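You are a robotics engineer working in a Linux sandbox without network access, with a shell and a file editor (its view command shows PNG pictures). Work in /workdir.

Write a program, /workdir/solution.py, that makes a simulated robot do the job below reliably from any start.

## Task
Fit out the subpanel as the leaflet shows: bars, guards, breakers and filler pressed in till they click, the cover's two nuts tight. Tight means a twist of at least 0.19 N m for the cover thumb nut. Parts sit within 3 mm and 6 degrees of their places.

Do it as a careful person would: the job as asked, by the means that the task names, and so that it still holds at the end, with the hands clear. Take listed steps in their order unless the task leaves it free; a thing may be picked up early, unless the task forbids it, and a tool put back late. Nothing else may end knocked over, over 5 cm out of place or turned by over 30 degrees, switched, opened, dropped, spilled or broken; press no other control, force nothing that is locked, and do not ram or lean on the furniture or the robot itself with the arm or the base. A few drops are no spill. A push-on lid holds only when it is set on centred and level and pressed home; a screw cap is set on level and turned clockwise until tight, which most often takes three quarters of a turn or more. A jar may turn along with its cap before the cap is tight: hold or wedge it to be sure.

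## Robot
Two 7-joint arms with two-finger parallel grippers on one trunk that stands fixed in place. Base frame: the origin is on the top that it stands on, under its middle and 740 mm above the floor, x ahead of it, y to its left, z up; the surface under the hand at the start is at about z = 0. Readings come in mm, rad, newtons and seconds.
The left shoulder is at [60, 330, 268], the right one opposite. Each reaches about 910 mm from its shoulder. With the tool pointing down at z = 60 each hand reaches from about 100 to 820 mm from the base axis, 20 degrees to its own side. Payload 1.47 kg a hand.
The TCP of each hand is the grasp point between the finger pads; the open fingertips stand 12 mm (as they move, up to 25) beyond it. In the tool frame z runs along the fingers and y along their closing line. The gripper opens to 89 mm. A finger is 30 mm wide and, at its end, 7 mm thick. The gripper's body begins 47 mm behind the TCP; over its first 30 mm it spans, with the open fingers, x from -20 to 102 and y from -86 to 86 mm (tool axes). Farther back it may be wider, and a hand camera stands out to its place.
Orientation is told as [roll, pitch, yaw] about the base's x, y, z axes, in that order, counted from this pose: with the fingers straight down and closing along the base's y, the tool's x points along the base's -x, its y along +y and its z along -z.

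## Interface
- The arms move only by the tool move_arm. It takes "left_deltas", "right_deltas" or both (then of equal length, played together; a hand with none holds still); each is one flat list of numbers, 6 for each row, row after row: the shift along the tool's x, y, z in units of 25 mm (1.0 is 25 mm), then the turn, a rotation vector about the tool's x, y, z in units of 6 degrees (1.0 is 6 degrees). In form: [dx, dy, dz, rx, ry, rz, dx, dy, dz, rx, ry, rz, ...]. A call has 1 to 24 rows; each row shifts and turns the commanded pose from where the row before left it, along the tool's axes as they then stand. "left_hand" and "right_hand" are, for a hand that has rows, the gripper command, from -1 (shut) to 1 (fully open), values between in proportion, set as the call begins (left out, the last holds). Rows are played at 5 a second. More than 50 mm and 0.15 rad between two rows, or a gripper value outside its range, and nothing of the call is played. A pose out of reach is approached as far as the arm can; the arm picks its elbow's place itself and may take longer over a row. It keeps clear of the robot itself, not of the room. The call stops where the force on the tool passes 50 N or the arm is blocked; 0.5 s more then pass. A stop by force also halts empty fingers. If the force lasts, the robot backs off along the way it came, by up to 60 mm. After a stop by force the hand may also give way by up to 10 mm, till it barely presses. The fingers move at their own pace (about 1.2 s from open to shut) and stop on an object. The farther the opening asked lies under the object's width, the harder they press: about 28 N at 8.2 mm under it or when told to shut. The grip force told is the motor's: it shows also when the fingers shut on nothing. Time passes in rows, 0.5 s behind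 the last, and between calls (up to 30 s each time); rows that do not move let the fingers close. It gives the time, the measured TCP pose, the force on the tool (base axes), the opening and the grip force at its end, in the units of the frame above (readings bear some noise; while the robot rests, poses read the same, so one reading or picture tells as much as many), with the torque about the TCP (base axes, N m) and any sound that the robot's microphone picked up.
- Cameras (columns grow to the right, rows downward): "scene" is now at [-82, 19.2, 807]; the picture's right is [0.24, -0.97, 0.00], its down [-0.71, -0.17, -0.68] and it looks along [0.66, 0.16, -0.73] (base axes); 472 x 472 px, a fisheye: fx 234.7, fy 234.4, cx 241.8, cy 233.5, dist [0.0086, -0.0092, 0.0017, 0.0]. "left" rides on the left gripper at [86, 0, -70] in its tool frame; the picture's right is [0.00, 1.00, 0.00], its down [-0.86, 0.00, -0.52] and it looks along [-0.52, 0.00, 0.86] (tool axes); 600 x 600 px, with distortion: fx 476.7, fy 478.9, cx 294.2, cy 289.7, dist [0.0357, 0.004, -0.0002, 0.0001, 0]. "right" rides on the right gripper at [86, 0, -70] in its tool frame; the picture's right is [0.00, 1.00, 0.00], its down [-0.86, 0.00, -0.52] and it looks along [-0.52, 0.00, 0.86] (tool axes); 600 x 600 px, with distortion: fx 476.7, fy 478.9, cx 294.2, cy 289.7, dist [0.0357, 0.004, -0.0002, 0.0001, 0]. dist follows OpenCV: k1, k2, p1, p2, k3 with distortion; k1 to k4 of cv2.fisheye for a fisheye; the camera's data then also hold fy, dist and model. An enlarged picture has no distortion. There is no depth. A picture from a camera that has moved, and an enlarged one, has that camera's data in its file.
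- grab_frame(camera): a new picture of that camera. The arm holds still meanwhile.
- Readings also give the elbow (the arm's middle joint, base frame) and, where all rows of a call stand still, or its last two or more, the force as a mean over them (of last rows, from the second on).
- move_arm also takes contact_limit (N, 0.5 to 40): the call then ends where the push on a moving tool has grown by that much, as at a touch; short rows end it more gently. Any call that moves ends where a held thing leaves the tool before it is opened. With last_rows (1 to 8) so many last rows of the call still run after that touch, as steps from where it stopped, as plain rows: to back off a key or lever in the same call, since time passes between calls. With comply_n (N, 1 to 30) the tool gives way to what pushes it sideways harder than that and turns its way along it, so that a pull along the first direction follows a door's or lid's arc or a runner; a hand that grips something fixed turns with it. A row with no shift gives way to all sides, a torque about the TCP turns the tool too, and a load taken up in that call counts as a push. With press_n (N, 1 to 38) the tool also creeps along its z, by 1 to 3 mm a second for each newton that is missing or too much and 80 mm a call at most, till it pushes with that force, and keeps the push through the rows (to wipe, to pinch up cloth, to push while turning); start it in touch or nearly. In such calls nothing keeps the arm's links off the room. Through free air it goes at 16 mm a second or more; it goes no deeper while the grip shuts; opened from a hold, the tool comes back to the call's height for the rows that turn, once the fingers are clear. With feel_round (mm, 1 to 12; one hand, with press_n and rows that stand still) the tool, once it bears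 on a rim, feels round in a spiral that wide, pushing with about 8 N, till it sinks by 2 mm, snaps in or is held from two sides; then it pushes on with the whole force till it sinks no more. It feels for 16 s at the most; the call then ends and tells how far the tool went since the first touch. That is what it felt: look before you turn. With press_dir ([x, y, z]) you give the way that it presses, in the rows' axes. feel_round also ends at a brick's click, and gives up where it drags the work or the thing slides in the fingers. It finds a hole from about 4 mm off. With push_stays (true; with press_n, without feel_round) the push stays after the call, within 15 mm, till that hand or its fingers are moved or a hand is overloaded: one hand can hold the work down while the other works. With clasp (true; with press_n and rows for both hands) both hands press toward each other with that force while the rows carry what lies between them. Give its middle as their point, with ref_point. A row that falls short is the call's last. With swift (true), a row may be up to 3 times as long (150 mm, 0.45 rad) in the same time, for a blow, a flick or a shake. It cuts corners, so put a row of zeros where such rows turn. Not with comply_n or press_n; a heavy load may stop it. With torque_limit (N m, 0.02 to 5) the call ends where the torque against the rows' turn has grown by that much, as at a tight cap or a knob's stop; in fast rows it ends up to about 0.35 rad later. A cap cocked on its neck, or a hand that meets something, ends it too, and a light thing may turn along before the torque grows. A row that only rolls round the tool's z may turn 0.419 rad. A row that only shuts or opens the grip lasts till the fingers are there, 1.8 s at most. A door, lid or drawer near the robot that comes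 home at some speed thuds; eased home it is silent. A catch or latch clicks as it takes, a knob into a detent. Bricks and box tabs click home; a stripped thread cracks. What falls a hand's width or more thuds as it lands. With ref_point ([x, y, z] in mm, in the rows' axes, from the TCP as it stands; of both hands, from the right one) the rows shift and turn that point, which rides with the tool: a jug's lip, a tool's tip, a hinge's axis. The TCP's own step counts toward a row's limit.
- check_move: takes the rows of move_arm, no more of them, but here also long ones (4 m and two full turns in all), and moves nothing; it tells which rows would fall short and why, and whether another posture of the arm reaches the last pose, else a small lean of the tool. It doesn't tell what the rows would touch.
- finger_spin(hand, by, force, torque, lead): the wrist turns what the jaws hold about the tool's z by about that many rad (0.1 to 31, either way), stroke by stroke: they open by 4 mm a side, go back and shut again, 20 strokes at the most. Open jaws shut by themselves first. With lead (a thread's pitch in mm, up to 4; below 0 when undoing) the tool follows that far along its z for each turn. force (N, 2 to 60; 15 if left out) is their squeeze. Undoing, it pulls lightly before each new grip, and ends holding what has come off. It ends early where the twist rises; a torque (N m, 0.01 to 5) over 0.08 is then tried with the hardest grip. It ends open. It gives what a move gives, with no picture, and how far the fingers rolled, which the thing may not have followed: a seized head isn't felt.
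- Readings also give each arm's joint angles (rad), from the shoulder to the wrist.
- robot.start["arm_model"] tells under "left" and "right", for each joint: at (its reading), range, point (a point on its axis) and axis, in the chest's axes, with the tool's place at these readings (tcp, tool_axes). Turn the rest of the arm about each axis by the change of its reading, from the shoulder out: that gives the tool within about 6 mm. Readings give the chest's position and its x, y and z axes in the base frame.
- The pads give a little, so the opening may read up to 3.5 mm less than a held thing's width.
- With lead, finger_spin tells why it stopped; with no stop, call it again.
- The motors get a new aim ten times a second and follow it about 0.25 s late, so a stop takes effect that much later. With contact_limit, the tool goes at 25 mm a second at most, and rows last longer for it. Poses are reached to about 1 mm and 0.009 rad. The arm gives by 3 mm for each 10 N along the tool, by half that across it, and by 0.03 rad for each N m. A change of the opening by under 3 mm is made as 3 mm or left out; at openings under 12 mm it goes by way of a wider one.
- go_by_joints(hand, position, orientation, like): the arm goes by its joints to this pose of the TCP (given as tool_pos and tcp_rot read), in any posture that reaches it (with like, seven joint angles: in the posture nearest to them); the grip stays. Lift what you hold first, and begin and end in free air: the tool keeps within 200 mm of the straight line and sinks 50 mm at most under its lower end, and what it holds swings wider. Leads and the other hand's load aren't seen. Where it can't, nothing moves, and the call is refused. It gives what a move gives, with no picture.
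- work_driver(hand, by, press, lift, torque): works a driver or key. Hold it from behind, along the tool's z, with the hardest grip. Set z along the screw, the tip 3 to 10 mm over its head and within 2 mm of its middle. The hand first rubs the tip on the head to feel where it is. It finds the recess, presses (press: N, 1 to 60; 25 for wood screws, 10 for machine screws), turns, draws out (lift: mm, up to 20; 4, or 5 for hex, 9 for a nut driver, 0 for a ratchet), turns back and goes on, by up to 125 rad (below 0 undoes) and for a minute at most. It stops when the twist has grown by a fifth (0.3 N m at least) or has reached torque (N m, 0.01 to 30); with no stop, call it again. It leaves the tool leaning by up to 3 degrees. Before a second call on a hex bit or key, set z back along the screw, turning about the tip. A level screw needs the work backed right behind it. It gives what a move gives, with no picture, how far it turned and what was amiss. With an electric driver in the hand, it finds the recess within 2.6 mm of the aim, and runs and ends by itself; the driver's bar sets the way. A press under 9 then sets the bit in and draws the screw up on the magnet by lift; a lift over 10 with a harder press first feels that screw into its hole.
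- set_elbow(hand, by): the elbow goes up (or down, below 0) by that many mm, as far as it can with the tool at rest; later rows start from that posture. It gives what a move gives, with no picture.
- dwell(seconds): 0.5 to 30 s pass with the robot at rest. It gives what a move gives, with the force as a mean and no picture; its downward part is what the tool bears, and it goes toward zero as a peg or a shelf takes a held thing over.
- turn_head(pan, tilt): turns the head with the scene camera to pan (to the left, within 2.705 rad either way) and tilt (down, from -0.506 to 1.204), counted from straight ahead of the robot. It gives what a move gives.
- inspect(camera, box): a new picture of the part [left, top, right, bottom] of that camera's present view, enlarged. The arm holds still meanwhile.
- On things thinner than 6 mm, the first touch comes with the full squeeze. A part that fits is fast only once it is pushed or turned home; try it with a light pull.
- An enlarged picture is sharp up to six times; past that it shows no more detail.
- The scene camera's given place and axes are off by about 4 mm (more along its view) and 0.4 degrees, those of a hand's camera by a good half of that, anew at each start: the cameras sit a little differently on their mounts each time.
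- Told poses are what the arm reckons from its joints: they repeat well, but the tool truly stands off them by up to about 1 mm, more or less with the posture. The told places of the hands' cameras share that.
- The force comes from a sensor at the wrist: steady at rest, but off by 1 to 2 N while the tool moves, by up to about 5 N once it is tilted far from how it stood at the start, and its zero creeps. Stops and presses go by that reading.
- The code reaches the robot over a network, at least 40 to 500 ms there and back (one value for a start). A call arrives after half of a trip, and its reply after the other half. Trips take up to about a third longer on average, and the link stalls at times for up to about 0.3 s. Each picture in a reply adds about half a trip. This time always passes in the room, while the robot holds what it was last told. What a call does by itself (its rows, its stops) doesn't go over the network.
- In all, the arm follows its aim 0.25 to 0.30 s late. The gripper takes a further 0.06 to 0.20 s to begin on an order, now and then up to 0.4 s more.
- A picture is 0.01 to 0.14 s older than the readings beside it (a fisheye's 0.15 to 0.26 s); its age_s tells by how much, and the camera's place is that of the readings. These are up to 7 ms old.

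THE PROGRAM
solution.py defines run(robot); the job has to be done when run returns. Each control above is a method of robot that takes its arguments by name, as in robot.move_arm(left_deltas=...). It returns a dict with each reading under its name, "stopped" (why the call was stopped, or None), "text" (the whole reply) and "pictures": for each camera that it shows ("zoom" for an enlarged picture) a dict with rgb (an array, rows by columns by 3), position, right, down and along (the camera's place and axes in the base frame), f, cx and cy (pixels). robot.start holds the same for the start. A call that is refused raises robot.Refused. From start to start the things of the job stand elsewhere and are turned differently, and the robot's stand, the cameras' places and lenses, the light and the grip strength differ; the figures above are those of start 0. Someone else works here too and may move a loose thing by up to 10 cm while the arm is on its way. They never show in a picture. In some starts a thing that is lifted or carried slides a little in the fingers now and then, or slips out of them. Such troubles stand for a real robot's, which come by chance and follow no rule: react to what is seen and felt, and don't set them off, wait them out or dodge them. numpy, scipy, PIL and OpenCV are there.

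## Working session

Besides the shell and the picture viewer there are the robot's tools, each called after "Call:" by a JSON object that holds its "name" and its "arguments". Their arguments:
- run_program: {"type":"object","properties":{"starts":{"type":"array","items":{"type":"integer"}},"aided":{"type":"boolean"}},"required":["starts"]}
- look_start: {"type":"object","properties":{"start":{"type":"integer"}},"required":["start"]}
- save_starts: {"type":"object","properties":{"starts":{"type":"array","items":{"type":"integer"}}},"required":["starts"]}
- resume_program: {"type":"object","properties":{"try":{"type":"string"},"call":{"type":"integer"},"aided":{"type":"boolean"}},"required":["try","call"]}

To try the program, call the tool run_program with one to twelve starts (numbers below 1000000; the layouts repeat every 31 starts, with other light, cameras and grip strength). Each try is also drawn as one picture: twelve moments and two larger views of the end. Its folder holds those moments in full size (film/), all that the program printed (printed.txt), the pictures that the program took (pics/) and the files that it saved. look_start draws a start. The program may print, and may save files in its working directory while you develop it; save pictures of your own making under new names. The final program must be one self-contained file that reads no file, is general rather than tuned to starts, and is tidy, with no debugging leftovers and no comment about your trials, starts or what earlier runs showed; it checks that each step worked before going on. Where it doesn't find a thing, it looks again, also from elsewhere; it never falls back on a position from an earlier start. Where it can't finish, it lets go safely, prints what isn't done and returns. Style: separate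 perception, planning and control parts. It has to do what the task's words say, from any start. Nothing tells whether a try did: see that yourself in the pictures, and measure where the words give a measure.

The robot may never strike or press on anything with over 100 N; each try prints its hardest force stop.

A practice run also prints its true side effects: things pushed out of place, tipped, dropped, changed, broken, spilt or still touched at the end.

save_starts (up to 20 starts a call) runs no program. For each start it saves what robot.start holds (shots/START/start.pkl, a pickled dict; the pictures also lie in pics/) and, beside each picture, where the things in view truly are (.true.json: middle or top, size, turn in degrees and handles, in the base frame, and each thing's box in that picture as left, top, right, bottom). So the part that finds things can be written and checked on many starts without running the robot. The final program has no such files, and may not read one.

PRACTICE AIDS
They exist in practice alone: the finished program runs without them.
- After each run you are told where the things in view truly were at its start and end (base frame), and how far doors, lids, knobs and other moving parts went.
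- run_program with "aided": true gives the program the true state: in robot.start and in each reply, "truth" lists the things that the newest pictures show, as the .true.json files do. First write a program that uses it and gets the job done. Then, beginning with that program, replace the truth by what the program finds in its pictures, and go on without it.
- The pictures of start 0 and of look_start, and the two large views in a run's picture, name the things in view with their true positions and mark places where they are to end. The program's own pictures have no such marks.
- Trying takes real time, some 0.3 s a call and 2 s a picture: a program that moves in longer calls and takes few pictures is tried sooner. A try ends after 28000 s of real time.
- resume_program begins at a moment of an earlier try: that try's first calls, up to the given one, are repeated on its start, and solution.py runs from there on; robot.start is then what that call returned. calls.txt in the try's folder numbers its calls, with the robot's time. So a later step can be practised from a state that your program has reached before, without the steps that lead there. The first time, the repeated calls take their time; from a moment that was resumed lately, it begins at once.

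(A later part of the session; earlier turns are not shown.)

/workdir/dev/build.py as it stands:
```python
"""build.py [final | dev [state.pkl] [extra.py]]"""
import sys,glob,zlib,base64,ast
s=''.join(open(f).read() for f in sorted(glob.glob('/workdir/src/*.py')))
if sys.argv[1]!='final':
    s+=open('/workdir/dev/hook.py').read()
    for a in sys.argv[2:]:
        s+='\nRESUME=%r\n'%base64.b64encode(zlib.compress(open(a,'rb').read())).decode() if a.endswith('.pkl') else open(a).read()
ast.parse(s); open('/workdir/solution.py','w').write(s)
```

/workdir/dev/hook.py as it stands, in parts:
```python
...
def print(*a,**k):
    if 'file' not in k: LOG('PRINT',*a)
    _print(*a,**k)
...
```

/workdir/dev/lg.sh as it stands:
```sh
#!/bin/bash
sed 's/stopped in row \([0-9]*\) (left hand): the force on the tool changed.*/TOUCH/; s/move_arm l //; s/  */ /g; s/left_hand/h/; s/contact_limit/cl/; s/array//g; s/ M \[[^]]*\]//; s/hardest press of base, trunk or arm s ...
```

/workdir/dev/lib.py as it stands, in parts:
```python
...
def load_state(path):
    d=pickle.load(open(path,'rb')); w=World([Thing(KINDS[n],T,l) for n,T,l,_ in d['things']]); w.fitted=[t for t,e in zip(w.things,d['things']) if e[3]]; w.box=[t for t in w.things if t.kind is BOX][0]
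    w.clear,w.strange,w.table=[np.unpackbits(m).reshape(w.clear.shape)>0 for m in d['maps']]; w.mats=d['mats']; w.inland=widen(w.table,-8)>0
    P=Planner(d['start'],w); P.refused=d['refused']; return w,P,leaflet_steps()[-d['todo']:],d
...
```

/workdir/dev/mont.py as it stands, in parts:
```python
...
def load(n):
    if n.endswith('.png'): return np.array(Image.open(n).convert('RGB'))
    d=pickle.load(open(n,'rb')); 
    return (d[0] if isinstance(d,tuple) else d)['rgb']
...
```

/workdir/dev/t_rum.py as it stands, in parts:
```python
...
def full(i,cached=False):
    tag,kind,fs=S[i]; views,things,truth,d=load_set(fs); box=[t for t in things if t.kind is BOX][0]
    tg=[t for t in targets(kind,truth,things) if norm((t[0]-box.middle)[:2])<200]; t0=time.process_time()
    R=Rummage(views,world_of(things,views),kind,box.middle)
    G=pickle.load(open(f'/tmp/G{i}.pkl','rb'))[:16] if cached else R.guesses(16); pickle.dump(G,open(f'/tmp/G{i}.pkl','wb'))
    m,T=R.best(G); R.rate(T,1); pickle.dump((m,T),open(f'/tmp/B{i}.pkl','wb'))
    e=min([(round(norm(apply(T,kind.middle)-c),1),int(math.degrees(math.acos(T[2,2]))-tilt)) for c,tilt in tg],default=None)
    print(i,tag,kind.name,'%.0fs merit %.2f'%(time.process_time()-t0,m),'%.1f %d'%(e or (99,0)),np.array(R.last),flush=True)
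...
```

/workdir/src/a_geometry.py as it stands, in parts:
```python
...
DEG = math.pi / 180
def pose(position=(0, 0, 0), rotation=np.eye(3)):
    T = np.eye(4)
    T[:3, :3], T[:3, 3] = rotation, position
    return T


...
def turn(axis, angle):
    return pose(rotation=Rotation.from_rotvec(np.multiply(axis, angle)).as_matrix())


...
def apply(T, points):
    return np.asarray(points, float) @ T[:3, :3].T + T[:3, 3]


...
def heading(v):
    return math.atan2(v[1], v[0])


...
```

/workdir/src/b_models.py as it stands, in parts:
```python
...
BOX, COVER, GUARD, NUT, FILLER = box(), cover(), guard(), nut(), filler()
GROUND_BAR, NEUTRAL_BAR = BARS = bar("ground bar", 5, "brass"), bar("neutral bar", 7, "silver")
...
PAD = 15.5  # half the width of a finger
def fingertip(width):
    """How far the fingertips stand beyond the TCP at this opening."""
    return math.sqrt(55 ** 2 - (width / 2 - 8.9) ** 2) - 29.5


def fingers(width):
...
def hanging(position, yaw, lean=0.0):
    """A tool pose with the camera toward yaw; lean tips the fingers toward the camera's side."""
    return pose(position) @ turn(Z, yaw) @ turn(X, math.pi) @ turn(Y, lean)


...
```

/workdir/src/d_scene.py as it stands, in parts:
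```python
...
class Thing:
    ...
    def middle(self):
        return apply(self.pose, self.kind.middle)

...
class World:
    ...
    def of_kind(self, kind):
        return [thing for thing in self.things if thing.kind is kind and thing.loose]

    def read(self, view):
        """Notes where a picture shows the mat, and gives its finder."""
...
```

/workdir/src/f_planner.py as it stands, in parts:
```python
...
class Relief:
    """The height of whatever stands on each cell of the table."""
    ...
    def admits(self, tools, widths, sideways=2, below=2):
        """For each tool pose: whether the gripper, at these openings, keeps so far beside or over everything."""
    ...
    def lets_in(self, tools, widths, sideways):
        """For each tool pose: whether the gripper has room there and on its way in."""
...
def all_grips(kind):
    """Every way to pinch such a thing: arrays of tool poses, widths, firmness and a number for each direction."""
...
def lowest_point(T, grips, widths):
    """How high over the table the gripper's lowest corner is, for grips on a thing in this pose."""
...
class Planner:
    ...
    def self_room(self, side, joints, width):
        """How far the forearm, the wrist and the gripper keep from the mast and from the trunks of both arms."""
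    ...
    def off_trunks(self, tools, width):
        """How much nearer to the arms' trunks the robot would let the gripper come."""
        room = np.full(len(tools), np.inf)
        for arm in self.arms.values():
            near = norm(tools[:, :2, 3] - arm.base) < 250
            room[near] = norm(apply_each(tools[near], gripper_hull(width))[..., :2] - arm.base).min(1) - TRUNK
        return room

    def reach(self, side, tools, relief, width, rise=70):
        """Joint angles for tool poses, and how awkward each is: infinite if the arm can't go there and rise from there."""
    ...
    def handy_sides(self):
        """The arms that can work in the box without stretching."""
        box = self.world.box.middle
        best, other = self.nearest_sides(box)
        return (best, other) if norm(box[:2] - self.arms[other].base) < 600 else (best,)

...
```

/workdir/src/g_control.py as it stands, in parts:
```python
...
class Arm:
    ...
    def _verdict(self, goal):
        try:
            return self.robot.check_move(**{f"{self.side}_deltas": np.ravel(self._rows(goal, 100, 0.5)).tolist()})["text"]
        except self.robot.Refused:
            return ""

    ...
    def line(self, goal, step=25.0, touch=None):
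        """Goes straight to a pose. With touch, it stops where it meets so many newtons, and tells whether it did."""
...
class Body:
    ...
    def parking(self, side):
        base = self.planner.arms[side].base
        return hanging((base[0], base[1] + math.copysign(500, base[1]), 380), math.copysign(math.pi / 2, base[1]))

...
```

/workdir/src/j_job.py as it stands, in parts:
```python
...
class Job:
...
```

```bash
cd /workdir; export OMP_NUM_THREADS=1 OPENBLAS_NUM_THREADS=1; cat > /tmp/t2.py <<'EOF'
exec(open('/workdir/dev/lib.py').read())
w,P,todo,d=load_state('/workdir/runs/036_start67/s0107.pkl')
P.refused=[]
th=w.of_kind(GROUND_BAR)[0]; kind=th.kind; rel=Relief(w,th); T=th.pose
print(T, P.handy_sides())
tools,widths,firm,family=all_grips(kind)
at=T[2]@tools
keep=np.nonzero((at[:,2]<0.01)&(np.abs(at[:,1])<0.75))[0]
low=lowest_point(T,tools[keep],widths[keep]); keep=keep[low>1.5]; print(len(keep))
for width in np.unique(widths[keep]):
  for extra in (14,8,5):
    some=keep[widths[keep]==width]; op=min(width+extra,89)
    a=rel.lets_in(T@tools[some],(float(width),float(op)),2*(extra//6)); some=some[a]
    b=P.off_trunks(T@tools[some],float(op)) if len(some) else np.zeros(0)
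    print(width,extra,a.sum(),(b>0).sum(),b.max() if len(b) else None)
    some=some[b>0]
    for fam in np.unique(family[some]):
        s=some[family[some]==fam]; TT=T@tools[s]
        print('   fam',fam,len(s),'dir',TT[0,:3,2],'x',TT[0,:3,0],[(side,np.isfinite(P.reach(side,TT[:40],rel,op)[1]).sum()) for side in P.arms],'room %.0f'%P.off_trunks(TT,op).max())
EOF
python3 /tmp/t2.py
```

```text
[[  0.04   0.    -1.   155.34]
 [ -1.     0.    -0.04 345.38]
 [  0.     1.     0.     6.5 ]
 [  0.     0.     0.     1.  ]] ('left',)
2447
16.0 14 67 21 3.1620227606151445
   fam 274 2 dir [ 0.02 -0.61 -0.79] x [-0.03  0.79 -0.61] [('left', np.int64(2)), ('right', np.int64(0))] room 1
   fam 275 2 dir [ 0.02 -0.61 -0.79] x [ 0.03 -0.79  0.61] [('left', np.int64(2)), ('right', np.int64(0))] room 2
   fam 277 4 dir [ 0.03 -0.71 -0.71] x [ 0.03 -0.71  0.71] [('left', np.int64(4)), ('right', np.int64(0))] room 2
   fam 279 6 dir [ 0.03 -0.79 -0.61] x [ 0.02 -0.61  0.79] [('left', np.int64(0)), ('right', np.int64(0))] room 3
   fam 281 6 dir [ 0.03 -0.87 -0.5 ] x [ 0.02 -0.5   0.87] [('left', np.int64(0)), ('right', np.int64(0))] room 3
   fam 283 1 dir [ 0.04 -0.92 -0.38] x [ 0.01 -0.38  0.92] [('left', np.int64(0)), ('right', np.int64(0))] room 2
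16.0 8 140 29 5.87736216017143
   fam 274 2 dir [ 0.02 -0.61 -0.79] x [-0.03  0.79 -0.61] [('left', np.int64(2)), ('right', np.int64(0))] room 2
   fam 275 2 dir [ 0.02 -0.61 -0.79] x [ 0.03 -0.79  0.61] [('left', np.int64(2)), ('right', np.int64(0))] room 2
   fam 277 6 dir [ 0.03 -0.71 -0.71] x [ 0.03 -0.71  0.71] [('left', np.int64(6)), ('right', np.int64(0))] room 4
   fam 279 8 dir [ 0.03 -0.79 -0.61] x [ 0.02 -0.61  0.79] [('left', np.int64(0)), ('right', np.int64(0))] room 6
   fam 281 9 dir [ 0.03 -0.87 -0.5 ] x [ 0.02 -0.5   0.87] [('left', np.int64(0)), ('right', np.int64(0))] room 6
   fam 283 2 dir [ 0.04 -0.92 -0.38] x [ 0.01 -0.38  0.92] [('left', np.int64(0)), ('right', np.int64(0))] room 4
16.0 5 208 47 8.472016833899204
   fam 274 2 dir [ 0.02 -0.61 -0.79] x [-0.03  0.79 -0.61] [('left', np.int64(2)), ('right', np.int64(0))] room 2
   fam 275 2 dir [ 0.02 -0.61 -0.79] x [ 0.03 -0.79  0.61] [('left', np.int64(2)), ('right', np.int64(0))] room 2
   fam 277 8 dir [ 0.03 -0.71 -0.71] x [ 0.03 -0.71  0.71] [('left', np.int64(8)), ('right', np.int64(0))] room 6
   fam 279 12 dir [ 0.03 -0.79 -0.61] x [ 0.02 -0.61  0.79] [('left', np.int64(0)), ('right', np.int64(0))] room 7
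   fam 281 15 dir [ 0.03 -0.87 -0.5 ] x [ 0.02 -0.5   0.87] [('left', np.int64(0)), ('right', np.int64(0))] room 8
   fam 283 8 dir [ 0.04 -0.92 -0.38] x [ 0.01 -0.38  0.92] [('left', np.int64(0)), ('right', np.int64(0))] room 8
72.0 14 0 0 None
72.0 8 0 0 None
72.0 5 6 2 5.5433222508537625
   fam 43 2 dir [-0.38 -0.01 -0.92] x [ 0.92  0.04 -0.38] [('left', np.int64(0)), ('right', np.int64(0))] room 6
```

```bash
cd /workdir; for d in runs/02[7-9]_* runs/03*; do s=${d##*start}; echo "$((s%31)) ${d#runs/} $(tail -1 $d/printed.txt | cut -c1-60)"; done | sort -n | awk '{l=$1; $1=""; a[l]=a[l]" |"$0} END{for(k=0;k<31;k++) print k":"a[k]}' | sed 's/calls [0-9]* clock [0-9.]* real [0-9]*//g; s/left 0 failed \[\]/OK/g; s/_start/_/g' | cut -c1-260
```

```text
0: | 027_0 left 0  | 028_0 left 0  | 029_31 OK  | 035_62 OK 
1: | 027_1 left 0  | 028_1 left 0  | 034_63 left 2 failed [] 
2: | 027_2 left 0  | 028_2 left 0  | 029_33 left 8 failed ['main breaker', 'blue breaker in bay 3'] call | 035_64 OK 
3: | 027_3 left 0  | 028_3 left 0  | 035_158 OK 
4: | 027_4 left 0  | 028_4 left 0  | 029_35 left 3 failed ['ground bar', 'left guard', 'cover'] calls 10 | 031_35 5 back 1/1 ok [-1.13 0.33 -0.01 2.09 0.89 1.3 -2.45] go | 032_35 width 12.0 | 034_66 left 1 failed [] 
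5: | 027_5 left 0  | 028_5 left 0  | 029_36 left 0 failed ['ground bar', 'right guard'] calls 813 clock | 036_67 left 0 failed ['ground bar'] 
6: | 029_37 OK  | 036_68 OK 
7: | 029_38 left 7 failed ['neutral bar', 'blue breaker in bay 3', 'blue | 036_69 left 2 failed [] 
8: | 029_39 OK  | 036_70 OK 
9: | 029_40 left 1 failed ['neutral bar']  | 034_71 left 1 failed [] 
10: | 029_41 left 0 failed ['ground bar']  | 034_72 left 1 failed [] 
11: | 029_42 left 1 failed ['main breaker'] | 036_73 OK 
12: | 029_43 left 9 failed ['main breaker', 'blue breaker in bay 3'] call | 036_74 OK 
13: | 029_44 left 13 failed ['neutral bar']  | 036_75 OK 
14: | 034_45 left 12 failed []  | 036_76 left 1 failed [] 
15: | 034_46 left 11 failed [] 
16: | 034_47 left 9 failed [] 
17: | 034_48 left 8 failed [] 
18: | 034_49 left 7 failed [] 
19: | 030_19 5 back 1/1 ok [-1.9 0.16 -0.07 2.29 0.91 0.48 1.58] go | 034_50 left 5 failed [] 
20: | 034_51 left 5 failed ['neutral bar'] 
21: | 035_52 left 0 failed ['near nut']  | 036_83 OK 
22: | 035_53 left 9 failed ['left guard']  | 036_84 OK 
23: | 035_54 OK 
24: | 035_55 ground fault breaker in bay 7: the part slipped out of the f | 036_86 left 2 failed [] 
25: | 034_56 left 4 failed [] 
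26: | 035_57 OK 
27: | 035_58 left 0 failed ['ground bar']  | 036_89 left 2 failed [] 
28: | 035_59 OK 
29: | 035_60 OK 
30: | 035_61 OK 
```

```bash
cd /workdir; dev/lg.sh 036_start83 | awk '/STEP cover/{f=1} f' | head -48 | cut -c1-300; dev/lg.sh 036_start69 | awk '/STEP far nut/{f=1} f' | head -60 | cut -c1-250
```

```text
[661 1277s 4906] STEP cover
[661 1277s 4923] PRINT cover: there is no way to take the part
[668 1308s 5066] identify -0.13 filler rest 2 [ 42.77 -229.9 ]
[669 1308s 5081] identify -0.12 filler rest 2 [ 59.52 -217.91]
[669 1308s 5081] reviewed [ 275.65 -415.06 11. ] [('nut', 0, ([ 167.62, -257.02, 7. ])), ('cover', 0, ([ 276.97, -415.26, 11. ]))] [('subpanel cover', [277.0, -417.0, 11.0], 0), ('cover thumb nut', [169.0, -259.0, 7.0], 0)]
[669 1308s 5081] STEP cover
[669 1308s 5094] PRINT cover: there is no way to take the part
[672 1332s 5183] identify -0.16 filler rest 2 [ 46.03 -227.39]
[673 1332s 5196] identify -0.21 filler rest 2 [ 61.12 -216.39]
[673 1332s 5196] reviewed [ 276.97 -415.26 11. ] [('nut', 0, ([ 167.69, -256.92, 7. ])), ('cover', 0, ([ 277.02, -415.24, 11. ]))] [('subpanel cover', [277.0, -417.0, 11.0], 0), ('cover thumb nut', [169.0, -259.0, 7.0], 0)]
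[673 1332s 5196] STEP cover
[675 1332s 5212] MOVE cover right from [ 277.02 -415.24 11. ] r0 final lean 0>0 w 12/26 to [ 331.01 -138.86 66. ]
[676 1344s 5220] move_arm r {'right_hand': -0.42} p [ 245.1 -434.5 385.6] F [-2.1 -1.6 1.7] w 26.0 
[679 1353s 5242] move_arm r {'cl': 8} p [ 268. -372.6 56.7] F [-0.4 0.1 0.6] w 26.0 
[680 1353s 5244] pregrasp cover 6 merit 0.79 moved [-0.6 -0.71 1.4 ] 2.0
[680 1353s 5245] pregrasp cover 20 merit 0.79 moved [-0.62 -0.72 1.41] 2.0
[682 1357s 5253] move_arm r {'cl': 8} p [ 267.2 -373.5 33.4] F [-0.1 -0.3 0.5] w 26.0 
[683 1358s 5259] move_arm r {'right_hand': -1.0} p [ 267.1 -373.5 33.2] F [-0.6 -0.1 0.6] w 12.0 
[683 1358s 5260] CARRY cover low 156 len 552 direct 235 2
[687 1366s 5291] move_arm r {'cl': 8} p [ 286.9 -139.7 152.4] F [ 0.1 0.1 -1.9] w 12.0 
[688 1366s 5294] in hand cover [ 0.09 -0.02 1.03 -0.07 -0.05 -0.07] sup 0.79 seen 79 [0.16 0.08 0.18]
[688 1366s 5295] box fit [-1.92 -1.09 1. -0. 2.43 -3.17] sup 0.53 seen 562
[692 1376s 5329] move_arm r {'cl': 4} p [ 285.7 -139.8 99.4] F [-0.1 -0.1 -1.5] w 12.0 stopped in row 20 (right hand): the force on the tool changed by as much as was asked; the
[692 1376s 5329] TOUCH True [0.57 0.07 2.34] False
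[693 1377s 5333] move_arm r {'right_hand': -0.6} p [ 285.7 -139.7 99.4] F [ 0.1 -0.1 0.5] w 17.6 
[695 1379s 5339] off seat cover 1.6 sup 0.70
[695 1379s 5339] STEP far nut
[696 1379s 5346] check right hand would fall short: row 3, 4 (row 3: the arm would meet the robot's body; short by 31.0 mm and 0.279 rad; no clear posture reaches the last pose from here; it does with the tool turned by [-0
[699 1379s 5355] MOVE nut right from [ 167.69 -256.92 7. ] r0 final lean 0>0 w 24/38 to [ 387.47 -254.64 70. ]
[701 1386s 5364] move_arm r {'right_hand': -0.15} p [ 285.5 -139.4 141.6] F [-0.4 -0.4 0.7] w 37.6 
[704 1390s 5375] REFUSED go_by_joints it found no way there; nothing moved {'position': ([ 167.69, -256.92, 108.91]), 'like': ([-0.25, -0.6 , 0.54, 2.89, -2.73, -0.83, 2.55])} [([ 0.04, -0.57, 0.39, 2.85, -1.89, -0.3 , 2.47])]
[706 1392s 5379] REFUSED go_by_joints it found no way there; nothing moved {'position': ([ 167.69, -256.92, 108.91]), 'like': ([-0.25, -0.6 , 0.54, 2.89, -2.73, -0.83, 2.55])} [([-0.16, -0.6 , 0.49, 2.88, -2.27, -0.59, 2.44])]
[708 1394s 5383] REFUSED go_by_joints it found no way there; nothing moved {'position': ([ 167.69, -256.92, 108.91]), 'like': ([-0.25, -0.6 , 0.54, 2.89, -2.73, -0.83, 2.55])} [([-0.24, -0.62, 0.53, 2.9 , -2.46, -0.72, 2.44])]
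[710 1395s 5387] REFUSED go_by_joints it found no way there; nothing moved {'position': ([ 167.69, -256.92, 108.91]), 'like': ([-0.25, -0.6 , 0.54, 2.89, -2.73, -0.83, 2.55])} [([-0.26, -0.62, 0.55, 2.9 , -2.59, -0.78, 2.48])]
[711 1395s 5387] REFUSED go_by_joints it found no way there; nothing moved {'position': ([ 175.73, -242.68, 107.55]), 'like': ([-0.25, -0.61, 0.54, 2.89, -2.66, -0.8 , 2.51])} [([-0.26, -0.62, 0.55, 2.9 , -2.59, -0.78, 2.48])]
[711 1395s 5387] PRINT far nut: the robot refused a move: it found no way there; nothing moved
[711 1395s 5387] STEP far nut
[713 1395s 5395] MOVE nut right from [ 167.69 -256.92 7. ] r0 final lean 0>0 w 24/38 to [ 387.47 -254.64 70. ]
[714 1395s 5398] REFUSED go_by_joints it found no way there; nothing moved {'position': ([ 167.69, -256.92, 108.91]), 'like': ([-0.25, -0.6 , 0.54, 2.89, -2.73, -0.83, 2.37])} [([-0.26, -0.62, 0.55, 2.9 , -2.59, -0.78, 2.48])]
[715 1395s 5399] REFUSED go_by_joints it found no way there; nothing moved {'position': ([ 175.73, -242.68, 107.55]), 'like': ([-0.25, -0.61, 0.54, 2.89, -2.66, -0.8 , 2.43])} [([-0.26, -0.62, 0.55, 2.9 , -2.59, -0.78, 2.48])]
[716 1395s 5399] REFUSED go_by_joints it found no way there; nothing moved {'position': ([ 180.15, -235.81, 107.24]), 'like': ([-0.26, -0.62, 0.55, 2.89, -2.62, -0.79, 2.45])} [([-0.26, -0.62, 0.55, 2.9 , -2.59, -0.78, 2.48])]
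[717 1395s 5400] REFUSED go_by_joints it found no way there; nothing moved {'position': ([ 182.45, -232.45, 107.18]), 'like': ([-0.26, -0.62, 0.55, 2.9 , -2.61, -0.79, 2.47])} [([-0.26, -0.62, 0.55, 2.9 , -2.59, -0.78, 2.48])]
[718 1395s 5401] REFUSED go_by_joints it found no way there; nothing moved {'position': ([ 183.63, -230.79, 107.17]), 'like': ([-0.26, -0.62, 0.55, 2.9 , -2.6 , -0.78, 2.47])} [([-0.26, -0.62, 0.55, 2.9 , -2.59, -0.78, 2.48])]
[718 1395s 5401] PRINT far nut: the robot refused a move: it found no way there; nothing moved
[718 1395s 5401] STEP far nut
[720 1406s 5418] go_by_joints r {} p [ 500.8 -679.4 416.1] F [ 2.2 -0.6 7.2] w 37.6 
[724 1410s 5434] MOVE nut left from [254.15 99.55 7. ] r0 final lean 0>0 w 24/38 to [ 387.47 -254.64 70. ]
[725 1413s 5441] {'h': -0.15} p [ 60.2 829.7 379.4] F [ 0.4 -0.1 0.6] w 38.4 
[795 1724s 6451] STEP far nut
[797 1724s 6468] MOVE nut left from [236.97 350.72 7. ] r0 rest 0 lean -30>-30 w 24/38 to [360. 380. 0.]
[799 1733s 6478] {'h': -0.15} p [286.2 -39.4 150.1] F [ 0.4 -0.5 0. ] w 37.6 
[802 1742s 6504] {'cl': 8} p [239.5 350.3 53.7] F [ 0.4 -0.6 0.6] w 37.6 
[803 1742s 6507] pregrasp nut 6 merit 0.65 moved [-1.43 2.18 0.9 ] 2.8
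[803 1742s 6507] pregrasp nut 20 merit 0.65 moved [-1.42 2.46 0.87] 3.0
[805 1746s 6517] {'cl': 8} p [238.2 351.9 34.4] F [ 0.4 -0.5 0.2] w 37.6 
[806 1748s 6522] {'h': -0.73} p [238. 351.9 34.3] F [ 0.4 -0.5 0.2] w 22.8 
[806 1748s 6524] CARRY nut low 82 len 128 direct 127 1
[810 1759s 6566] {'cl': 8} p [361.7 378.6 45.2] F [ 0.3 -0.5 -0.2] w 22.0 
[811 1759s 6569] in hand nut [ 0.19 -0.31 0.12 0.35 -0.67 -0.38] sup 0.72 seen 17 [0.12 0.26 0.3 ]
[812 1761s 6576] {'cl': 8} p [361. 378.7 38.8] F [ 0.3 -0.8 -0.2] w 22.0 
[813 1763s 6585] {'cl': 3} p [361.1 378.6 33.5] F [ 0.4 -0.9 0.2] w 22.0 TOUCH
[813 1763s 6585] TOUCH True [ 0.03 -0.03 3.52] False
[814 1764s 6590] {'h': -0.15} p [361. 378.6 33.4] F [ 0.3 -0.7 0.1] w 38.4 
[815 1766s 6594] STEP far nut
[817 1766s 6599] MOVE nut left from [360. 380. 7.] r0 final lean 0>0 w 24/38 to [ 386.46 -153.49 70. ]
[821 1779s 6629] {'cl': 8} p [360.4 379.8 49.6] F [ 0.6 -0.8 0.3] w 38.4 
[822 1779s 6631] pregrasp nut 6 merit 0.68 moved [ 2.18 -2.04 0.59] 3.0
[822 1779s 6632] pregrasp nut 20 merit 0.68 moved [ 2.25 -2.04 0.52] 3.1
[824 1783s 6640] {'cl': 8} p [362.3 378.3 30.3] F [ 0.7 -0.7 0.2] w 38.4 
[825 1784s 6645] {'h': -0.73} p [362. 378.2 30. ] F [ 0.8 -0.8 0.3] w 22.8 
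[825 1784s 6646] CARRY nut low 167 len 587 direct 532 2
[830 1794s 6685] {'cl': 8} p [ 386.6 -153.6 115.7] F [ 0.7 -0.6 0. ] w 22.0 
[831 1794s 6688] in hand nut [ 0.08 -0.42 0.05 0.13 -0.86 0. ] sup 0.79 seen 15 [0.12 0.2 0.3 ]
[831 1794s 6689] box fit [-0.58 -0.72 -0.04 3.69 -0.25 1.41] sup 0.59 seen 133
[835 1802s 6718] {'cl': 4} p [ 386.1 -155.5 105.8] F [ 0.1 -2. -1.4] w 22.0 TOUCH
[835 1802s 6718] TOUCH True [-0.15 -0.88 9.88] False
[836 1803s 6724] {'h': -0.28} p [ 386.5 -154.2 106.8] F [ 0.6 -0.5 0. ] w 31.6 
[838 1869s 6939] finger_spin l {'by': 31, 'force': 15, 'torque': 0.26, 'lead': 1.0} p [ 386.5 -155.1 106.1] F [ 0.7 -0.4 0.3] w 34.4 {'fingers rolled': 21.118, 'strokes': 7} 
[839 1892s 6997] finger_spin l {'by': 31, 'force': 15, 'torque': 0.26, 'lead': 1.0} p [ 387.1 -155.8 109.2] F [ 0.6 -0.7 0.4] w 0.0 {'fingers rolled': 0.017, 'strokes': 1} the grip shut on nothing
[840 1894s 7002] {'h': -0.24} p [ 387.4 -156.4 109.6] F [ 0.5 -0.3 0.6] w 34.0 
[841 1896s 7006] PRINT far nut: the part doesn't go home
[842 1900s 7016] {'h': 1.0} p [ 387.2 -156.5 131.9] F [ 0.6 -0.3 0.6] w 88.4 
[844 1902s 7023] reviewed [ 386.46 -153.49 70. ] [] [('subpanel cover', [330.0, -40.0, 77.0], 0), ('neutral bar', [396.0, 20.0, 44.0], 0), ('ground bar', [264.0, -75.0, 44.0], 0), ('lug guard', [396.0, -70.0, 48.0], 0), ('lug guard', [396.0, -115.0, 
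[854 1930s 7115] RUMMAGE nut merit 0.74 [ 386.6 -154.18 79.47] up [ 0.01 -0.06 1. ] [('cover thumb nut', [386.0, -156.0, 80.0], 0)]
[854 1930s 7115] searched nut 2 [ 386.46 -153.49 70. ]
[854 1930s 7115] STEP far nut
[854 1930s 7116] FINISH nut
[855 1950s 7153] {'h': -0.28} p [ 372.8 -120.4 229.7] F [ 0.5 -0.3 0.7] w 31.6 
[857 1952s 7159] {'cl': 8} p [ 386.3 -153.3 138.9] F [ 0.5 -0.1 0.6] w 31.6 
[858 1952s 7161] box fit [ 0.07 -1.05 -0.73 3.82 -0.67 -1.2 ] sup 0.60 seen 126
[859 1956s 7168] {'cl': 8} p [ 386.5 -155. 104.1] F [ 0.4 -0.2 0.6] w 31.6 
[863 2028s 7386] finger_spin l {'by': 31, 'force': 15, 'torque': 0.26, 'lead': 1.0} p [ 386.4 -154.9 102.9] F [0.6 0.2 0.8] w 33.5 {'fingers rolled': 17.453, 'strokes': 8} the twist at the wrist rose to the torque asked for
[865 2030s 7393] off seat nut 0.5 sup 0.68
[865 2030s 7393] STEP near nut
[867 2030s 7400] MOVE nut left from [213.68 399.92 7. ] r0 final lean 0>0 w 24/38 to [257.6 76.93 70. ]
[869 2036s 7407] {'h': -0.15} p [ 386.1 -154.4 134.8] F [0.7 0.4 1. ] w 37.6 
[874 2046s 7432] {'cl': 8} p [213.7 400.2 48.7] F [0.8 0.3 0.8] w 37.6 
[875 2046s 7434] pregrasp nut 6 merit 0.72 moved [-0.49 1.69 0.45] 1.8
[875 2046s 7434] pregrasp nut 20 merit 0.72 moved [-0.47 1.71 0.51] 1.8
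[877 2050s 7441] {'cl': 8} p [213.4 401.4 29.7] F [0.8 0.3 0.8] w 37.6 
[878 2052s 7445] {'h': -0.73} p [213.6 401.4 29.7] F [0.5 0.3 0.9] w 23.2 
[878 2052s 7446] CARRY nut low 192 len 767 direct 328 3
[881 2057s 7464] REFUSED go_by_joints it found no way there; nothing moved {'position': ([443.36, 124.79, 216.32]), 'like': ([ 0.78, -0.42, -0.29, 2.72, 1.02, 0.21, -2.09])} [([ 0.7 , -0.46, -0.53, 2.75, 1.83, -0.3 , -1.96])]
[883 2058s 7474] REFUSED go_by_joints it found no way there; nothing moved {'position': ([443.36, 124.79, 216.32]), 'like': ([ 0.78, -0.42, -0.29, 2.72, 1.02, 0.21, -2.09])} [([ 0.71, -0.45, -0.47, 2.73, 1.66, -0.17, -2.03])]
[888 2067s 7511] {'cl': 8} p [257.6 77.2 116.2] F [0.7 0.3 0.6] w 23.2 
[889 2067s 7516] in hand nut [ 0.13 -0.23 0.08 0.37 -1.84 0.01] sup 0.72 seen 16 [0.13 0.18 0.3 ]
[889 2067s 7516] box fit [ 2.3 -0.35 0.43 0.15 0.17 1.14] sup 0.70 seen 100
[893 2073s 7553] {'cl': 4} p [261.4 76.4 104.7] F [0.7 0.1 1.2] w 22.4 TOUCH
```

```bash
cd /workdir; export OMP_NUM_THREADS=1 OPENBLAS_NUM_THREADS=1; cat > /tmp/t3.py <<'EOF'
exec(open('/workdir/dev/lib.py').read())
w,P,todo,d=load_state('/workdir/runs/036_start67/s0107.pkl')
P.refused=[]
w.things[:]=[t for t in w.things if not (t.kind is GUARD and t.middle[0]<250)]
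th=w.of_kind(GROUND_BAR)[0]; kind=th.kind; rel=Relief(w,th); T=th.pose
m=th.middle; along=T[:3,0]*np.sign(T[1,0]); out=[]
for s in (-1,1):   # which end
  for ln in (30,38,45,52,60,68):
    for roll in (0,10,20,30):
      for cam in (0,1):
        for inset in (2,8,16):
            # tool: closing line across the bar, body leaning toward s*along
            yaw=heading(s*along)+cam*np.pi
            R=hanging((0,0,0),yaw,ln*DEG*(1 if cam else -1))
            R=turn(along,roll*DEG)@R
            if R[0,2]>0.05: R=turn(along,-2*roll*DEG)@R
            pts=apply(R,np.vstack(fingers(24.0))); k=pts[:,2].argmin()
            tip=apply(R,(0,0,fingertip(16)))
            corner=apply(R,np.array([(PAD,0,fingertip(16)),(-PAD,0,fingertip(16))])); c=corner[corner[:,2].argmin()]
            tool=pose(m*(1,1,0)+s*along*(36-inset)-c*(1,1,0)+Z*(2-pts[:,2].min()))@R
            ok=rel.admits(tool[None],(16.0,24.0),0,1)[0]
            tr=P.off_trunks(tool[None],24.0)[0]
            rs=[]
            for side in P.arms:
                sv=P.self_room; P.self_room=lambda *a: np.full(len(a[1]),50.0)
                q,c=P.reach(side,tool,rel,24.0); P.self_room=sv
                rs.append((side,c[0],P.self_room(side,q,24.0)[0],q[0]))
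            if ok and tr>-14:
                for side,c,room,q in rs:
                    if np.isfinite(c): out.append(dict(side=side,tool=tool,q=q,tag=(s,ln,roll,cam,inset),tr=tr,room=room))
for o in out: print(o['side'],o['tag'],'trunk %.0f room %.0f'%(o['tr'],o['room']),o['q'])
print(len(out)); pickle.dump(out,open('/tmp/cands.pkl','wb'))
EOF
python3 /tmp/t3.py | tail -150
```

```text
left (-1, 30, 20, 0, 2) trunk -9 room -9 [ 0.62 -0.34 -0.    3.06 -0.25  1.02 -0.81]
right (-1, 30, 20, 0, 2) trunk -9 room -9 [1.34 0.68 0.02 1.77 1.11 0.46 2.02]
left (-1, 30, 20, 0, 8) trunk -13 room -13 [ 0.6  -0.36 -0.    3.07 -0.27  1.02 -0.82]
right (-1, 30, 20, 0, 8) trunk -13 room -13 [1.34 0.7  0.02 1.75 1.09 0.47 2.04]
left (-1, 38, 10, 0, 2) trunk -13 room -13 [ 0.86 -0.31 -0.    3.07 -0.33  1.03 -0.47]
right (-1, 38, 10, 0, 2) trunk -13 room -13 [ 0.89  0.77  0.64  1.95  0.77 -0.11  2.05]
left (-1, 38, 10, 1, 2) trunk -13 room -13 [ 0.86 -0.31 -0.    3.07 -0.33  1.03  2.67]
right (-1, 38, 10, 1, 2) trunk -13 room -13 [ 0.89  0.77  0.64  1.95  0.78 -0.11 -1.1 ]
left (-1, 38, 20, 0, 2) trunk -2 room -2 [ 0.74 -0.19 -0.    2.98 -0.29  1.06 -0.68]
right (-1, 38, 20, 0, 2) trunk -2 room -2 [1.35 0.66 0.02 1.83 1.5  0.41 1.66]
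left (-1, 38, 20, 0, 8) trunk -6 room -6 [ 0.72 -0.2  -0.    3.   -0.3   1.06 -0.68]
right (-1, 38, 20, 0, 8) trunk -6 room -6 [1.35 0.68 0.03 1.81 1.48 0.41 1.68]
left (-1, 38, 20, 0, 16) trunk -12 room -12 [ 0.69 -0.22 -0.    3.02 -0.32  1.06 -0.69]
right (-1, 38, 20, 0, 16) trunk -12 room -12 [1.35 0.7  0.03 1.78 1.46 0.41 1.7 ]
left (-1, 45, 0, 1, 2) trunk -12 room -12 [ 0.02 -0.47  1.32  3.05  0.2   1.    2.55]
right (-1, 45, 0, 1, 2) trunk -12 room -18 [ 1.49  0.68 -0.01  1.78  2.36  0.14 -2.45]
left (-1, 45, 10, 1, 2) trunk -6 room -6 [ 0.94 -0.13 -0.    2.98 -0.34  1.07  2.76]
right (-1, 45, 10, 1, 2) trunk -6 room -6 [ 0.79  0.83  0.57  2.07 -0.27 -0.34 -0.19]
left (-1, 45, 10, 1, 8) trunk -11 room -11 [ 0.92 -0.15 -0.    3.   -0.35  1.07  2.76]
right (-1, 45, 10, 1, 8) trunk -11 room -11 [ 0.8   0.84  0.57  2.05 -0.25 -0.32 -0.21]
right (-1, 52, 0, 1, 2) trunk -5 room -9 [ 1.45  0.65 -0.02  1.86  2.64  0.31 -2.76]
right (-1, 52, 0, 1, 8) trunk -11 room -12 [ 1.46  0.67 -0.02  1.84  2.63  0.3  -2.75]
left (-1, 52, 10, 1, 2) trunk 0 room 0 [ 1.01  0.03 -0.    2.89 -0.34  1.13  2.83]
right (-1, 52, 10, 1, 2) trunk 0 room 0 [ 0.94  0.85  0.34  2.08 -0.51 -0.58  0.09]
left (-1, 52, 10, 1, 8) trunk -5 room -5 [ 0.99  0.01 -0.    2.91 -0.35  1.12  2.83]
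right (-1, 52, 10, 1, 8) trunk -5 room -5 [ 0.94  0.85  0.34  2.05 -0.52 -0.56  0.1 ]
left (-1, 52, 10, 1, 16) trunk -12 room -12 [ 0.97 -0.   -0.    2.93 -0.37  1.11  2.83]
right (-1, 52, 10, 1, 16) trunk -12 room -12 [ 0.95  0.87  0.34  2.02 -0.52 -0.55  0.11]
right (-1, 60, 0, 1, 2) trunk -3 room -3 [ 1.41  0.64 -0.02  1.97  2.77  0.54 -2.92]
right (-1, 60, 0, 1, 8) trunk -4 room -4 [ 1.42  0.65 -0.02  1.95  2.77  0.53 -2.91]
right (-1, 60, 0, 1, 16) trunk -10 room -10 [ 1.42  0.67 -0.02  1.92  2.77  0.51 -2.9 ]
left (-1, 60, 10, 1, 2) trunk 2 room 2 [ 1.07  0.2  -0.    2.79 -0.33  1.2   2.88]
right (-1, 60, 10, 1, 2) trunk 2 room 2 [ 1.05  0.91  0.22  2.08 -0.49 -0.83  0.12]
left (-1, 60, 10, 1, 8) trunk 0 room 0 [ 1.06  0.19 -0.    2.81 -0.35  1.19  2.88]
right (-1, 60, 10, 1, 8) trunk 0 room 0 [ 1.06  0.92  0.21  2.05 -0.5  -0.82  0.13]
left (-1, 60, 10, 1, 16) trunk -5 room -5 [ 1.05  0.17 -0.    2.83 -0.36  1.18  2.89]
right (-1, 60, 10, 1, 16) trunk -5 room -5 [ 1.07  0.93  0.2   2.02 -0.5  -0.8   0.15]
left (1, 30, 20, 0, 2) trunk 8 room 8 [-0.78 -0.28  0.    3.01  0.2   1.02  0.76]
left (1, 30, 20, 0, 8) trunk 3 room 3 [-0.76 -0.29  0.    3.02  0.21  1.02  0.77]
left (1, 30, 20, 1, 2) trunk 8 room 8 [-0.78 -0.28  0.    3.01  0.2   1.02 -2.38]
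left (1, 30, 20, 1, 8) trunk 3 room 3 [-0.76 -0.29  0.    3.02  0.21  1.02 -2.37]
left (1, 30, 20, 1, 16) trunk -3 room -3 [-0.73 -0.31  0.    3.04  0.23  1.02 -2.35]
left (1, 38, 0, 0, 2) trunk 2 room 2 [-1.14 -0.3   0.    3.07  0.34  1.    0.2 ]
left (1, 38, 0, 0, 8) trunk -4 room -4 [-0.27 -0.59 -1.18  3.09 -0.34  1.    0.7 ]
left (1, 38, 0, 1, 2) trunk 2 room 2 [-1.14 -0.3   0.    3.07  0.34  1.   -2.95]
left (1, 38, 0, 1, 8) trunk -4 room -4 [-0.27 -0.59 -1.18  3.09 -0.34  1.   -2.44]
left (1, 38, 10, 0, 2) trunk 7 room 7 [-1.   -0.23  0.    3.01  0.28  1.03  0.44]
left (1, 38, 10, 0, 8) trunk 2 room 2 [-0.99 -0.25  0.    3.02  0.29  1.03  0.45]
left (1, 38, 10, 0, 16) trunk -5 room -5 [-0.96 -0.28  0.    3.05  0.31  1.03  0.46]
left (1, 38, 10, 1, 2) trunk 7 room 7 [-1.   -0.23  0.    3.01  0.28  1.03 -2.7 ]
left (1, 38, 10, 1, 8) trunk 2 room 2 [-0.99 -0.25  0.    3.02  0.29  1.03 -2.7 ]
left (1, 38, 10, 1, 16) trunk -5 room -5 [-0.96 -0.28  0.    3.05  0.31  1.03 -2.69]
left (1, 38, 20, 0, 2) trunk 11 room 11 [-0.89 -0.13  0.    2.92  0.23  1.07  0.65]
left (1, 38, 20, 0, 8) trunk 9 room 9 [-0.88 -0.14  0.    2.94  0.24  1.07  0.66]
left (1, 38, 20, 0, 16) trunk 4 room 4 [-0.85 -0.16  0.    2.96  0.26  1.07  0.67]
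left (1, 38, 20, 1, 2) trunk 11 room 11 [-0.89 -0.13  0.    2.92  0.23  1.07 -2.49]
left (1, 38, 20, 1, 8) trunk 9 room 9 [-0.88 -0.14  0.    2.94  0.24  1.07 -2.49]
left (1, 38, 20, 1, 16) trunk 4 room 4 [-0.85 -0.16  0.    2.96  0.26  1.07 -2.48]
left (1, 38, 30, 0, 2) trunk 15 room 15 [-0.81 -0.01  0.    2.83  0.19  1.13  0.83]
left (1, 38, 30, 1, 2) trunk 16 room 16 [-0.81 -0.01  0.    2.83  0.19  1.13 -2.31]
left (1, 45, 0, 1, 2) trunk 4 room 4 [-0.01 -0.39 -1.37  2.98 -0.13  1.01 -2.64]
left (1, 45, 0, 1, 8) trunk 1 room 1 [-0.04 -0.41 -1.35  2.99 -0.15  1.01 -2.61]
left (1, 45, 0, 1, 16) trunk -4 room -4 [-0.07 -0.44 -1.33  3.02 -0.17  1.01 -2.59]
left (1, 45, 10, 1, 2) trunk 8 room 8 [-1.07 -0.07  0.    2.92  0.29  1.08 -2.78]
left (1, 45, 10, 1, 8) trunk 5 room 5 [-1.06 -0.09  0.    2.93  0.3   1.08 -2.77]
left (1, 45, 10, 1, 16) trunk 2 room 2 [-1.04 -0.11  0.    2.96  0.32  1.08 -2.77]
left (1, 45, 20, 1, 2) trunk 13 room 13 [-0.98 -0.    0.    2.85  0.25  1.13 -2.57]
left (1, 45, 20, 1, 8) trunk 10 room 10 [-0.96 -0.01  0.    2.86  0.26  1.12 -2.57]
left (1, 45, 20, 1, 16) trunk 8 room 8 [-0.94 -0.03  0.    2.88  0.28  1.12 -2.56]
left (1, 45, 30, 1, 2) trunk 18 room 18 [-0.89  0.09  0.    2.77  0.21  1.19 -2.38]
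left (1, 45, 30, 1, 8) trunk 15 room 15 [-0.88  0.08  0.    2.78  0.23  1.18 -2.38]
left (1, 52, 10, 1, 2) trunk 10 room 10 [-1.13  0.07  0.    2.82  0.29  1.15 -2.83]
left (1, 52, 10, 1, 8) trunk 7 room 7 [-1.12  0.06  0.    2.84  0.31  1.14 -2.83]
left (1, 52, 10, 1, 16) trunk 4 room 4 [-1.11  0.05  0.    2.87  0.32  1.14 -2.83]
left (1, 52, 20, 1, 2) trunk 14 room 14 [-1.05  0.13  0.    2.77  0.26  1.19 -2.63]
left (1, 52, 20, 1, 8) trunk 12 room 12 [-1.04  0.11  0.    2.78  0.27  1.19 -2.63]
left (1, 52, 20, 1, 16) trunk 9 room 9 [-1.02  0.1   0.    2.81  0.29  1.18 -2.63]
left (1, 52, 30, 1, 2) trunk 19 room 19 [-0.98  0.2   0.    2.7   0.23  1.24 -2.44]
left (1, 52, 30, 1, 8) trunk 16 room 16 [-0.96  0.19  0.    2.72  0.25  1.24 -2.44]
left (1, 52, 30, 1, 16) trunk 12 room 12 [-0.94  0.17  0.    2.74  0.26  1.23 -2.44]
left (1, 60, 10, 1, 2) trunk 12 room 12 [-1.19  0.24  0.    2.72  0.29  1.23 -2.88]
left (1, 60, 10, 1, 8) trunk 9 room 9 [-1.18  0.23  0.    2.74  0.3   1.23 -2.88]
left (1, 60, 10, 1, 16) trunk 5 room 5 [-1.17  0.21  0.    2.76  0.32  1.21 -2.88]
left (1, 60, 20, 1, 2) trunk 16 room 16 [-1.12  0.27  0.    2.68  0.27  1.27 -2.68]
left (1, 60, 20, 1, 8) trunk 13 room 13 [-1.11  0.26  0.    2.69  0.28  1.26 -2.68]
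left (1, 60, 20, 1, 16) trunk 9 room 9 [-1.1   0.25  0.    2.72  0.3   1.25 -2.69]
left (1, 60, 30, 1, 2) trunk 20 room 20 [-1.06  0.32  0.    2.62  0.25  1.32 -2.5 ]
left (1, 60, 30, 1, 8) trunk 16 room 16 [-1.05  0.31  0.    2.64  0.26  1.31 -2.5 ]
left (1, 60, 30, 1, 16) trunk 12 room 12 [-1.03  0.3   0.    2.66  0.28  1.29 -2.5 ]
89
```

```bash
cd /workdir; export OMP_NUM_THREADS=1 OPENBLAS_NUM_THREADS=1; python3 - <<'EOF'
import pickle
c=pickle.load(open('/tmp/cands.pkl','rb'))
L=[(o['side'],o['tool'].round(5).tolist(),o['tag'],round(float(o['tr'])),round(float(o['room'])),o['q'].round(2).tolist()) for o in c]
open('/workdir/dev/exp14.py','w').write('''
CANDS=%r
def run(robot):
    job=Job(robot)
    for side in ('left','right'):
        arm=job.body.arms[side]
        if side=='left': arm.line(hanging((200,700,300),1.2))
        else:
            job.body.arms['left'].line(job.body.parking('left'))
            arm.line(hanging((250,50,330),1.2))
        for s,T,tag,tr,room,q in CANDS:
            if s==side:
                T=np.array(T); T[:3,:3]=Rotation.from_matrix(T[:3,:3]).as_matrix()
                v=arm._verdict(T); print(side,tag,tr,room,q[1],q[3],v[v.find('short'):][:260].replace('\\n',' ') if 'every row' not in v else 'ALL OK')
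'''%L)
EOF
python3 dev/build.py dev dev/exp14.py
```

```text
(no output)
```

Call:
{"name": "run_program", "arguments": {"starts": [67], "aided": true}}

```text
start 67: the program ran to its end; ended at 16 s after 92 calls; force stops 0; side effects: none; picture: runs/037_start67/film.png
truly, at the start (base frame, mm): subpanel cover middle [303.0, -96.0, 11.0], turned -177.0 degrees; neutral bar middle [575.0, 579.0, 7.0], turned 170.0 degrees; ground bar middle [148.0, 345.0, 7.0], turned -88.0 degrees; lug guard middle [200.0, 350.0, 10.0], turned -152.0 degrees; lug guard middle [405.0, 627.0, 10.0], turned 125.0 degrees; main breaker middle [158.0, 658.0, 25.0], turned 59.0 degrees; blue-handled breaker middle [459.0, 340.0, 12.0], turned 153.0 degrees; red-handled breaker middle [97.0, 448.0, 12.0], turned -9.0 degrees; red-handled breaker middle [416.0, 488.0, 12.0], turned 15.0 degrees; blue-handled breaker middle [537.0, 689.0, 12.0], turned -94.0 degrees; ground fault breaker middle [277.0, 480.0, 12.0], turned 13.0 degrees; filler plate middle [42.0, 664.0, 9.0], turned 158.0 degrees; cover thumb nut middle [501.0, 258.0, 7.0], turned -36.0 degrees; cover thumb nut middle [375.0, 723.0, 7.0], turned 118.0 degrees; blue pex pipe middle [380.0, -260.0, 53.0], turned -90.0 degrees; subpanel leaflet middle [634.0, 280.0, 133.0], turned -90.0 degrees
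truly, at the end (base frame, mm): subpanel cover middle [303.0, -96.0, 11.0], turned -177.0 degrees; neutral bar middle [575.0, 579.0, 7.0], turned 170.0 degrees; ground bar middle [148.0, 345.0, 7.0], turned -88.0 degrees; lug guard middle [200.0, 350.0, 10.0], turned -152.0 degrees; lug guard middle [405.0, 627.0, 10.0], turned 125.0 degrees; main breaker middle [158.0, 658.0, 25.0], turned 59.0 degrees; blue-handled breaker middle [459.0, 340.0, 12.0], turned 153.0 degrees; red-handled breaker middle [97.0, 448.0, 12.0], turned -9.0 degrees; red-handled breaker middle [416.0, 488.0, 12.0], turned 15.0 degrees; blue-handled breaker middle [537.0, 689.0, 12.0], turned -94.0 degrees; ground fault breaker middle [277.0, 480.0, 12.0], turned 13.0 degrees; filler plate middle [42.0, 664.0, 9.0], turned 158.0 degrees; cover thumb nut middle [375.0, 723.0, 7.0], turned 118.0 degrees; blue pex pipe middle [380.0, -260.0, 53.0], turned -90.0 degrees; pipe stopper middle [320.0, -260.0, 26.0], turned -90.0 degrees
.68 1.78 short: row 4, 5 (row 4: the arm would meet the other arm; short by 51.0 mm and 0.105 rad; no clear posture reaches the last pose from here)
right (-1, 45, 10, 1, 2) -6 -6 0.83 2.07 short: row 5 (row 5: the arm would meet the robot's body; short by 68.0 mm and 0.14 rad; no clear posture reaches the last pose from here)
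right (-1, 45, 10, 1, 8) -11 -11 0.84 2.05 short: row 5 (row 5: the arm would meet the robot's body; short by 72.0 mm and 0.157 rad; no clear posture reaches the last pose from here)
right (-1, 52, 0, 1, 2) -5 -9 0.65 1.86 short: row 5 (row 5: the arm would meet the robot's body; short by 73.0 mm and 0.192 rad; no clear posture reaches the last pose from here)
right (-1, 52, 0, 1, 8) -11 -12 0.67 1.84 short: row 4, 5 (row 4: the arm would meet the other arm; short by 32.0 mm and 0.07 rad; no clear posture reaches the last pose from here)
right (-1, 52, 10, 1, 2) 0 0 0.85 2.08 short: row 5 (row 5: the arm would meet the robot's body; short by 65.0 mm and 0.157 rad; no clear posture reaches the last pose from here)
right (-1, 52, 10, 1, 8) -5 -5 0.85 2.05 short: row 5 (row 5: the arm would meet the robot's body; short by 70.0 mm and 0.175 rad; no clear posture reaches the last pose from here)
right (-1, 52, 10, 1, 16) -12 -12 0.87 2.02 short: row 5 (row 5: the arm would meet the robot's body; short by 76.0 mm and 0.192 rad; no clear posture reaches the last pose from here)
right (-1, 60, 0, 1, 2) -3 -3 0.64 1.97 short: row 5 (row 5: the arm would meet the robot's body; short by 68.0 mm and 0.175 rad; no clear posture reaches the last pose from here)
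right (-1, 60, 0, 1, 8) -4 -4 0.65 1.95 short: row 5 (row 5: the arm would meet the robot's body; short by 75.0 mm and 0.192 rad; no clear posture reaches the last pose from here)
right (-1, 60, 0, 1, 16) -10 -10 0.67 1.92 short: row 5 (row 5: the arm would meet the robot's body; short by 81.0 mm and 0.209 rad; no clear posture reaches the last pose from here)
right (-1, 60, 10, 1, 2) 2 2 0.91 2.08 short: row 4 (row 4: the arm would meet the robot's body; short by 62.0 mm and 0.175 rad; no clear posture reaches the last pose from here)
right (-1, 60, 10, 1, 8) 0 0 0.92 2.05 short: row 5 (row 5: the arm would meet the robot's body; short by 67.0 mm and 0.175 rad; no clear posture reaches the last pose from here)
right (-1, 60, 10, 1, 16) -5 -5 0.93 2.02 short: row 5 (row 5: the arm would meet the robot's body; short by 73.0 mm and 0.192 rad; no clear posture reaches the last pose from here)
```

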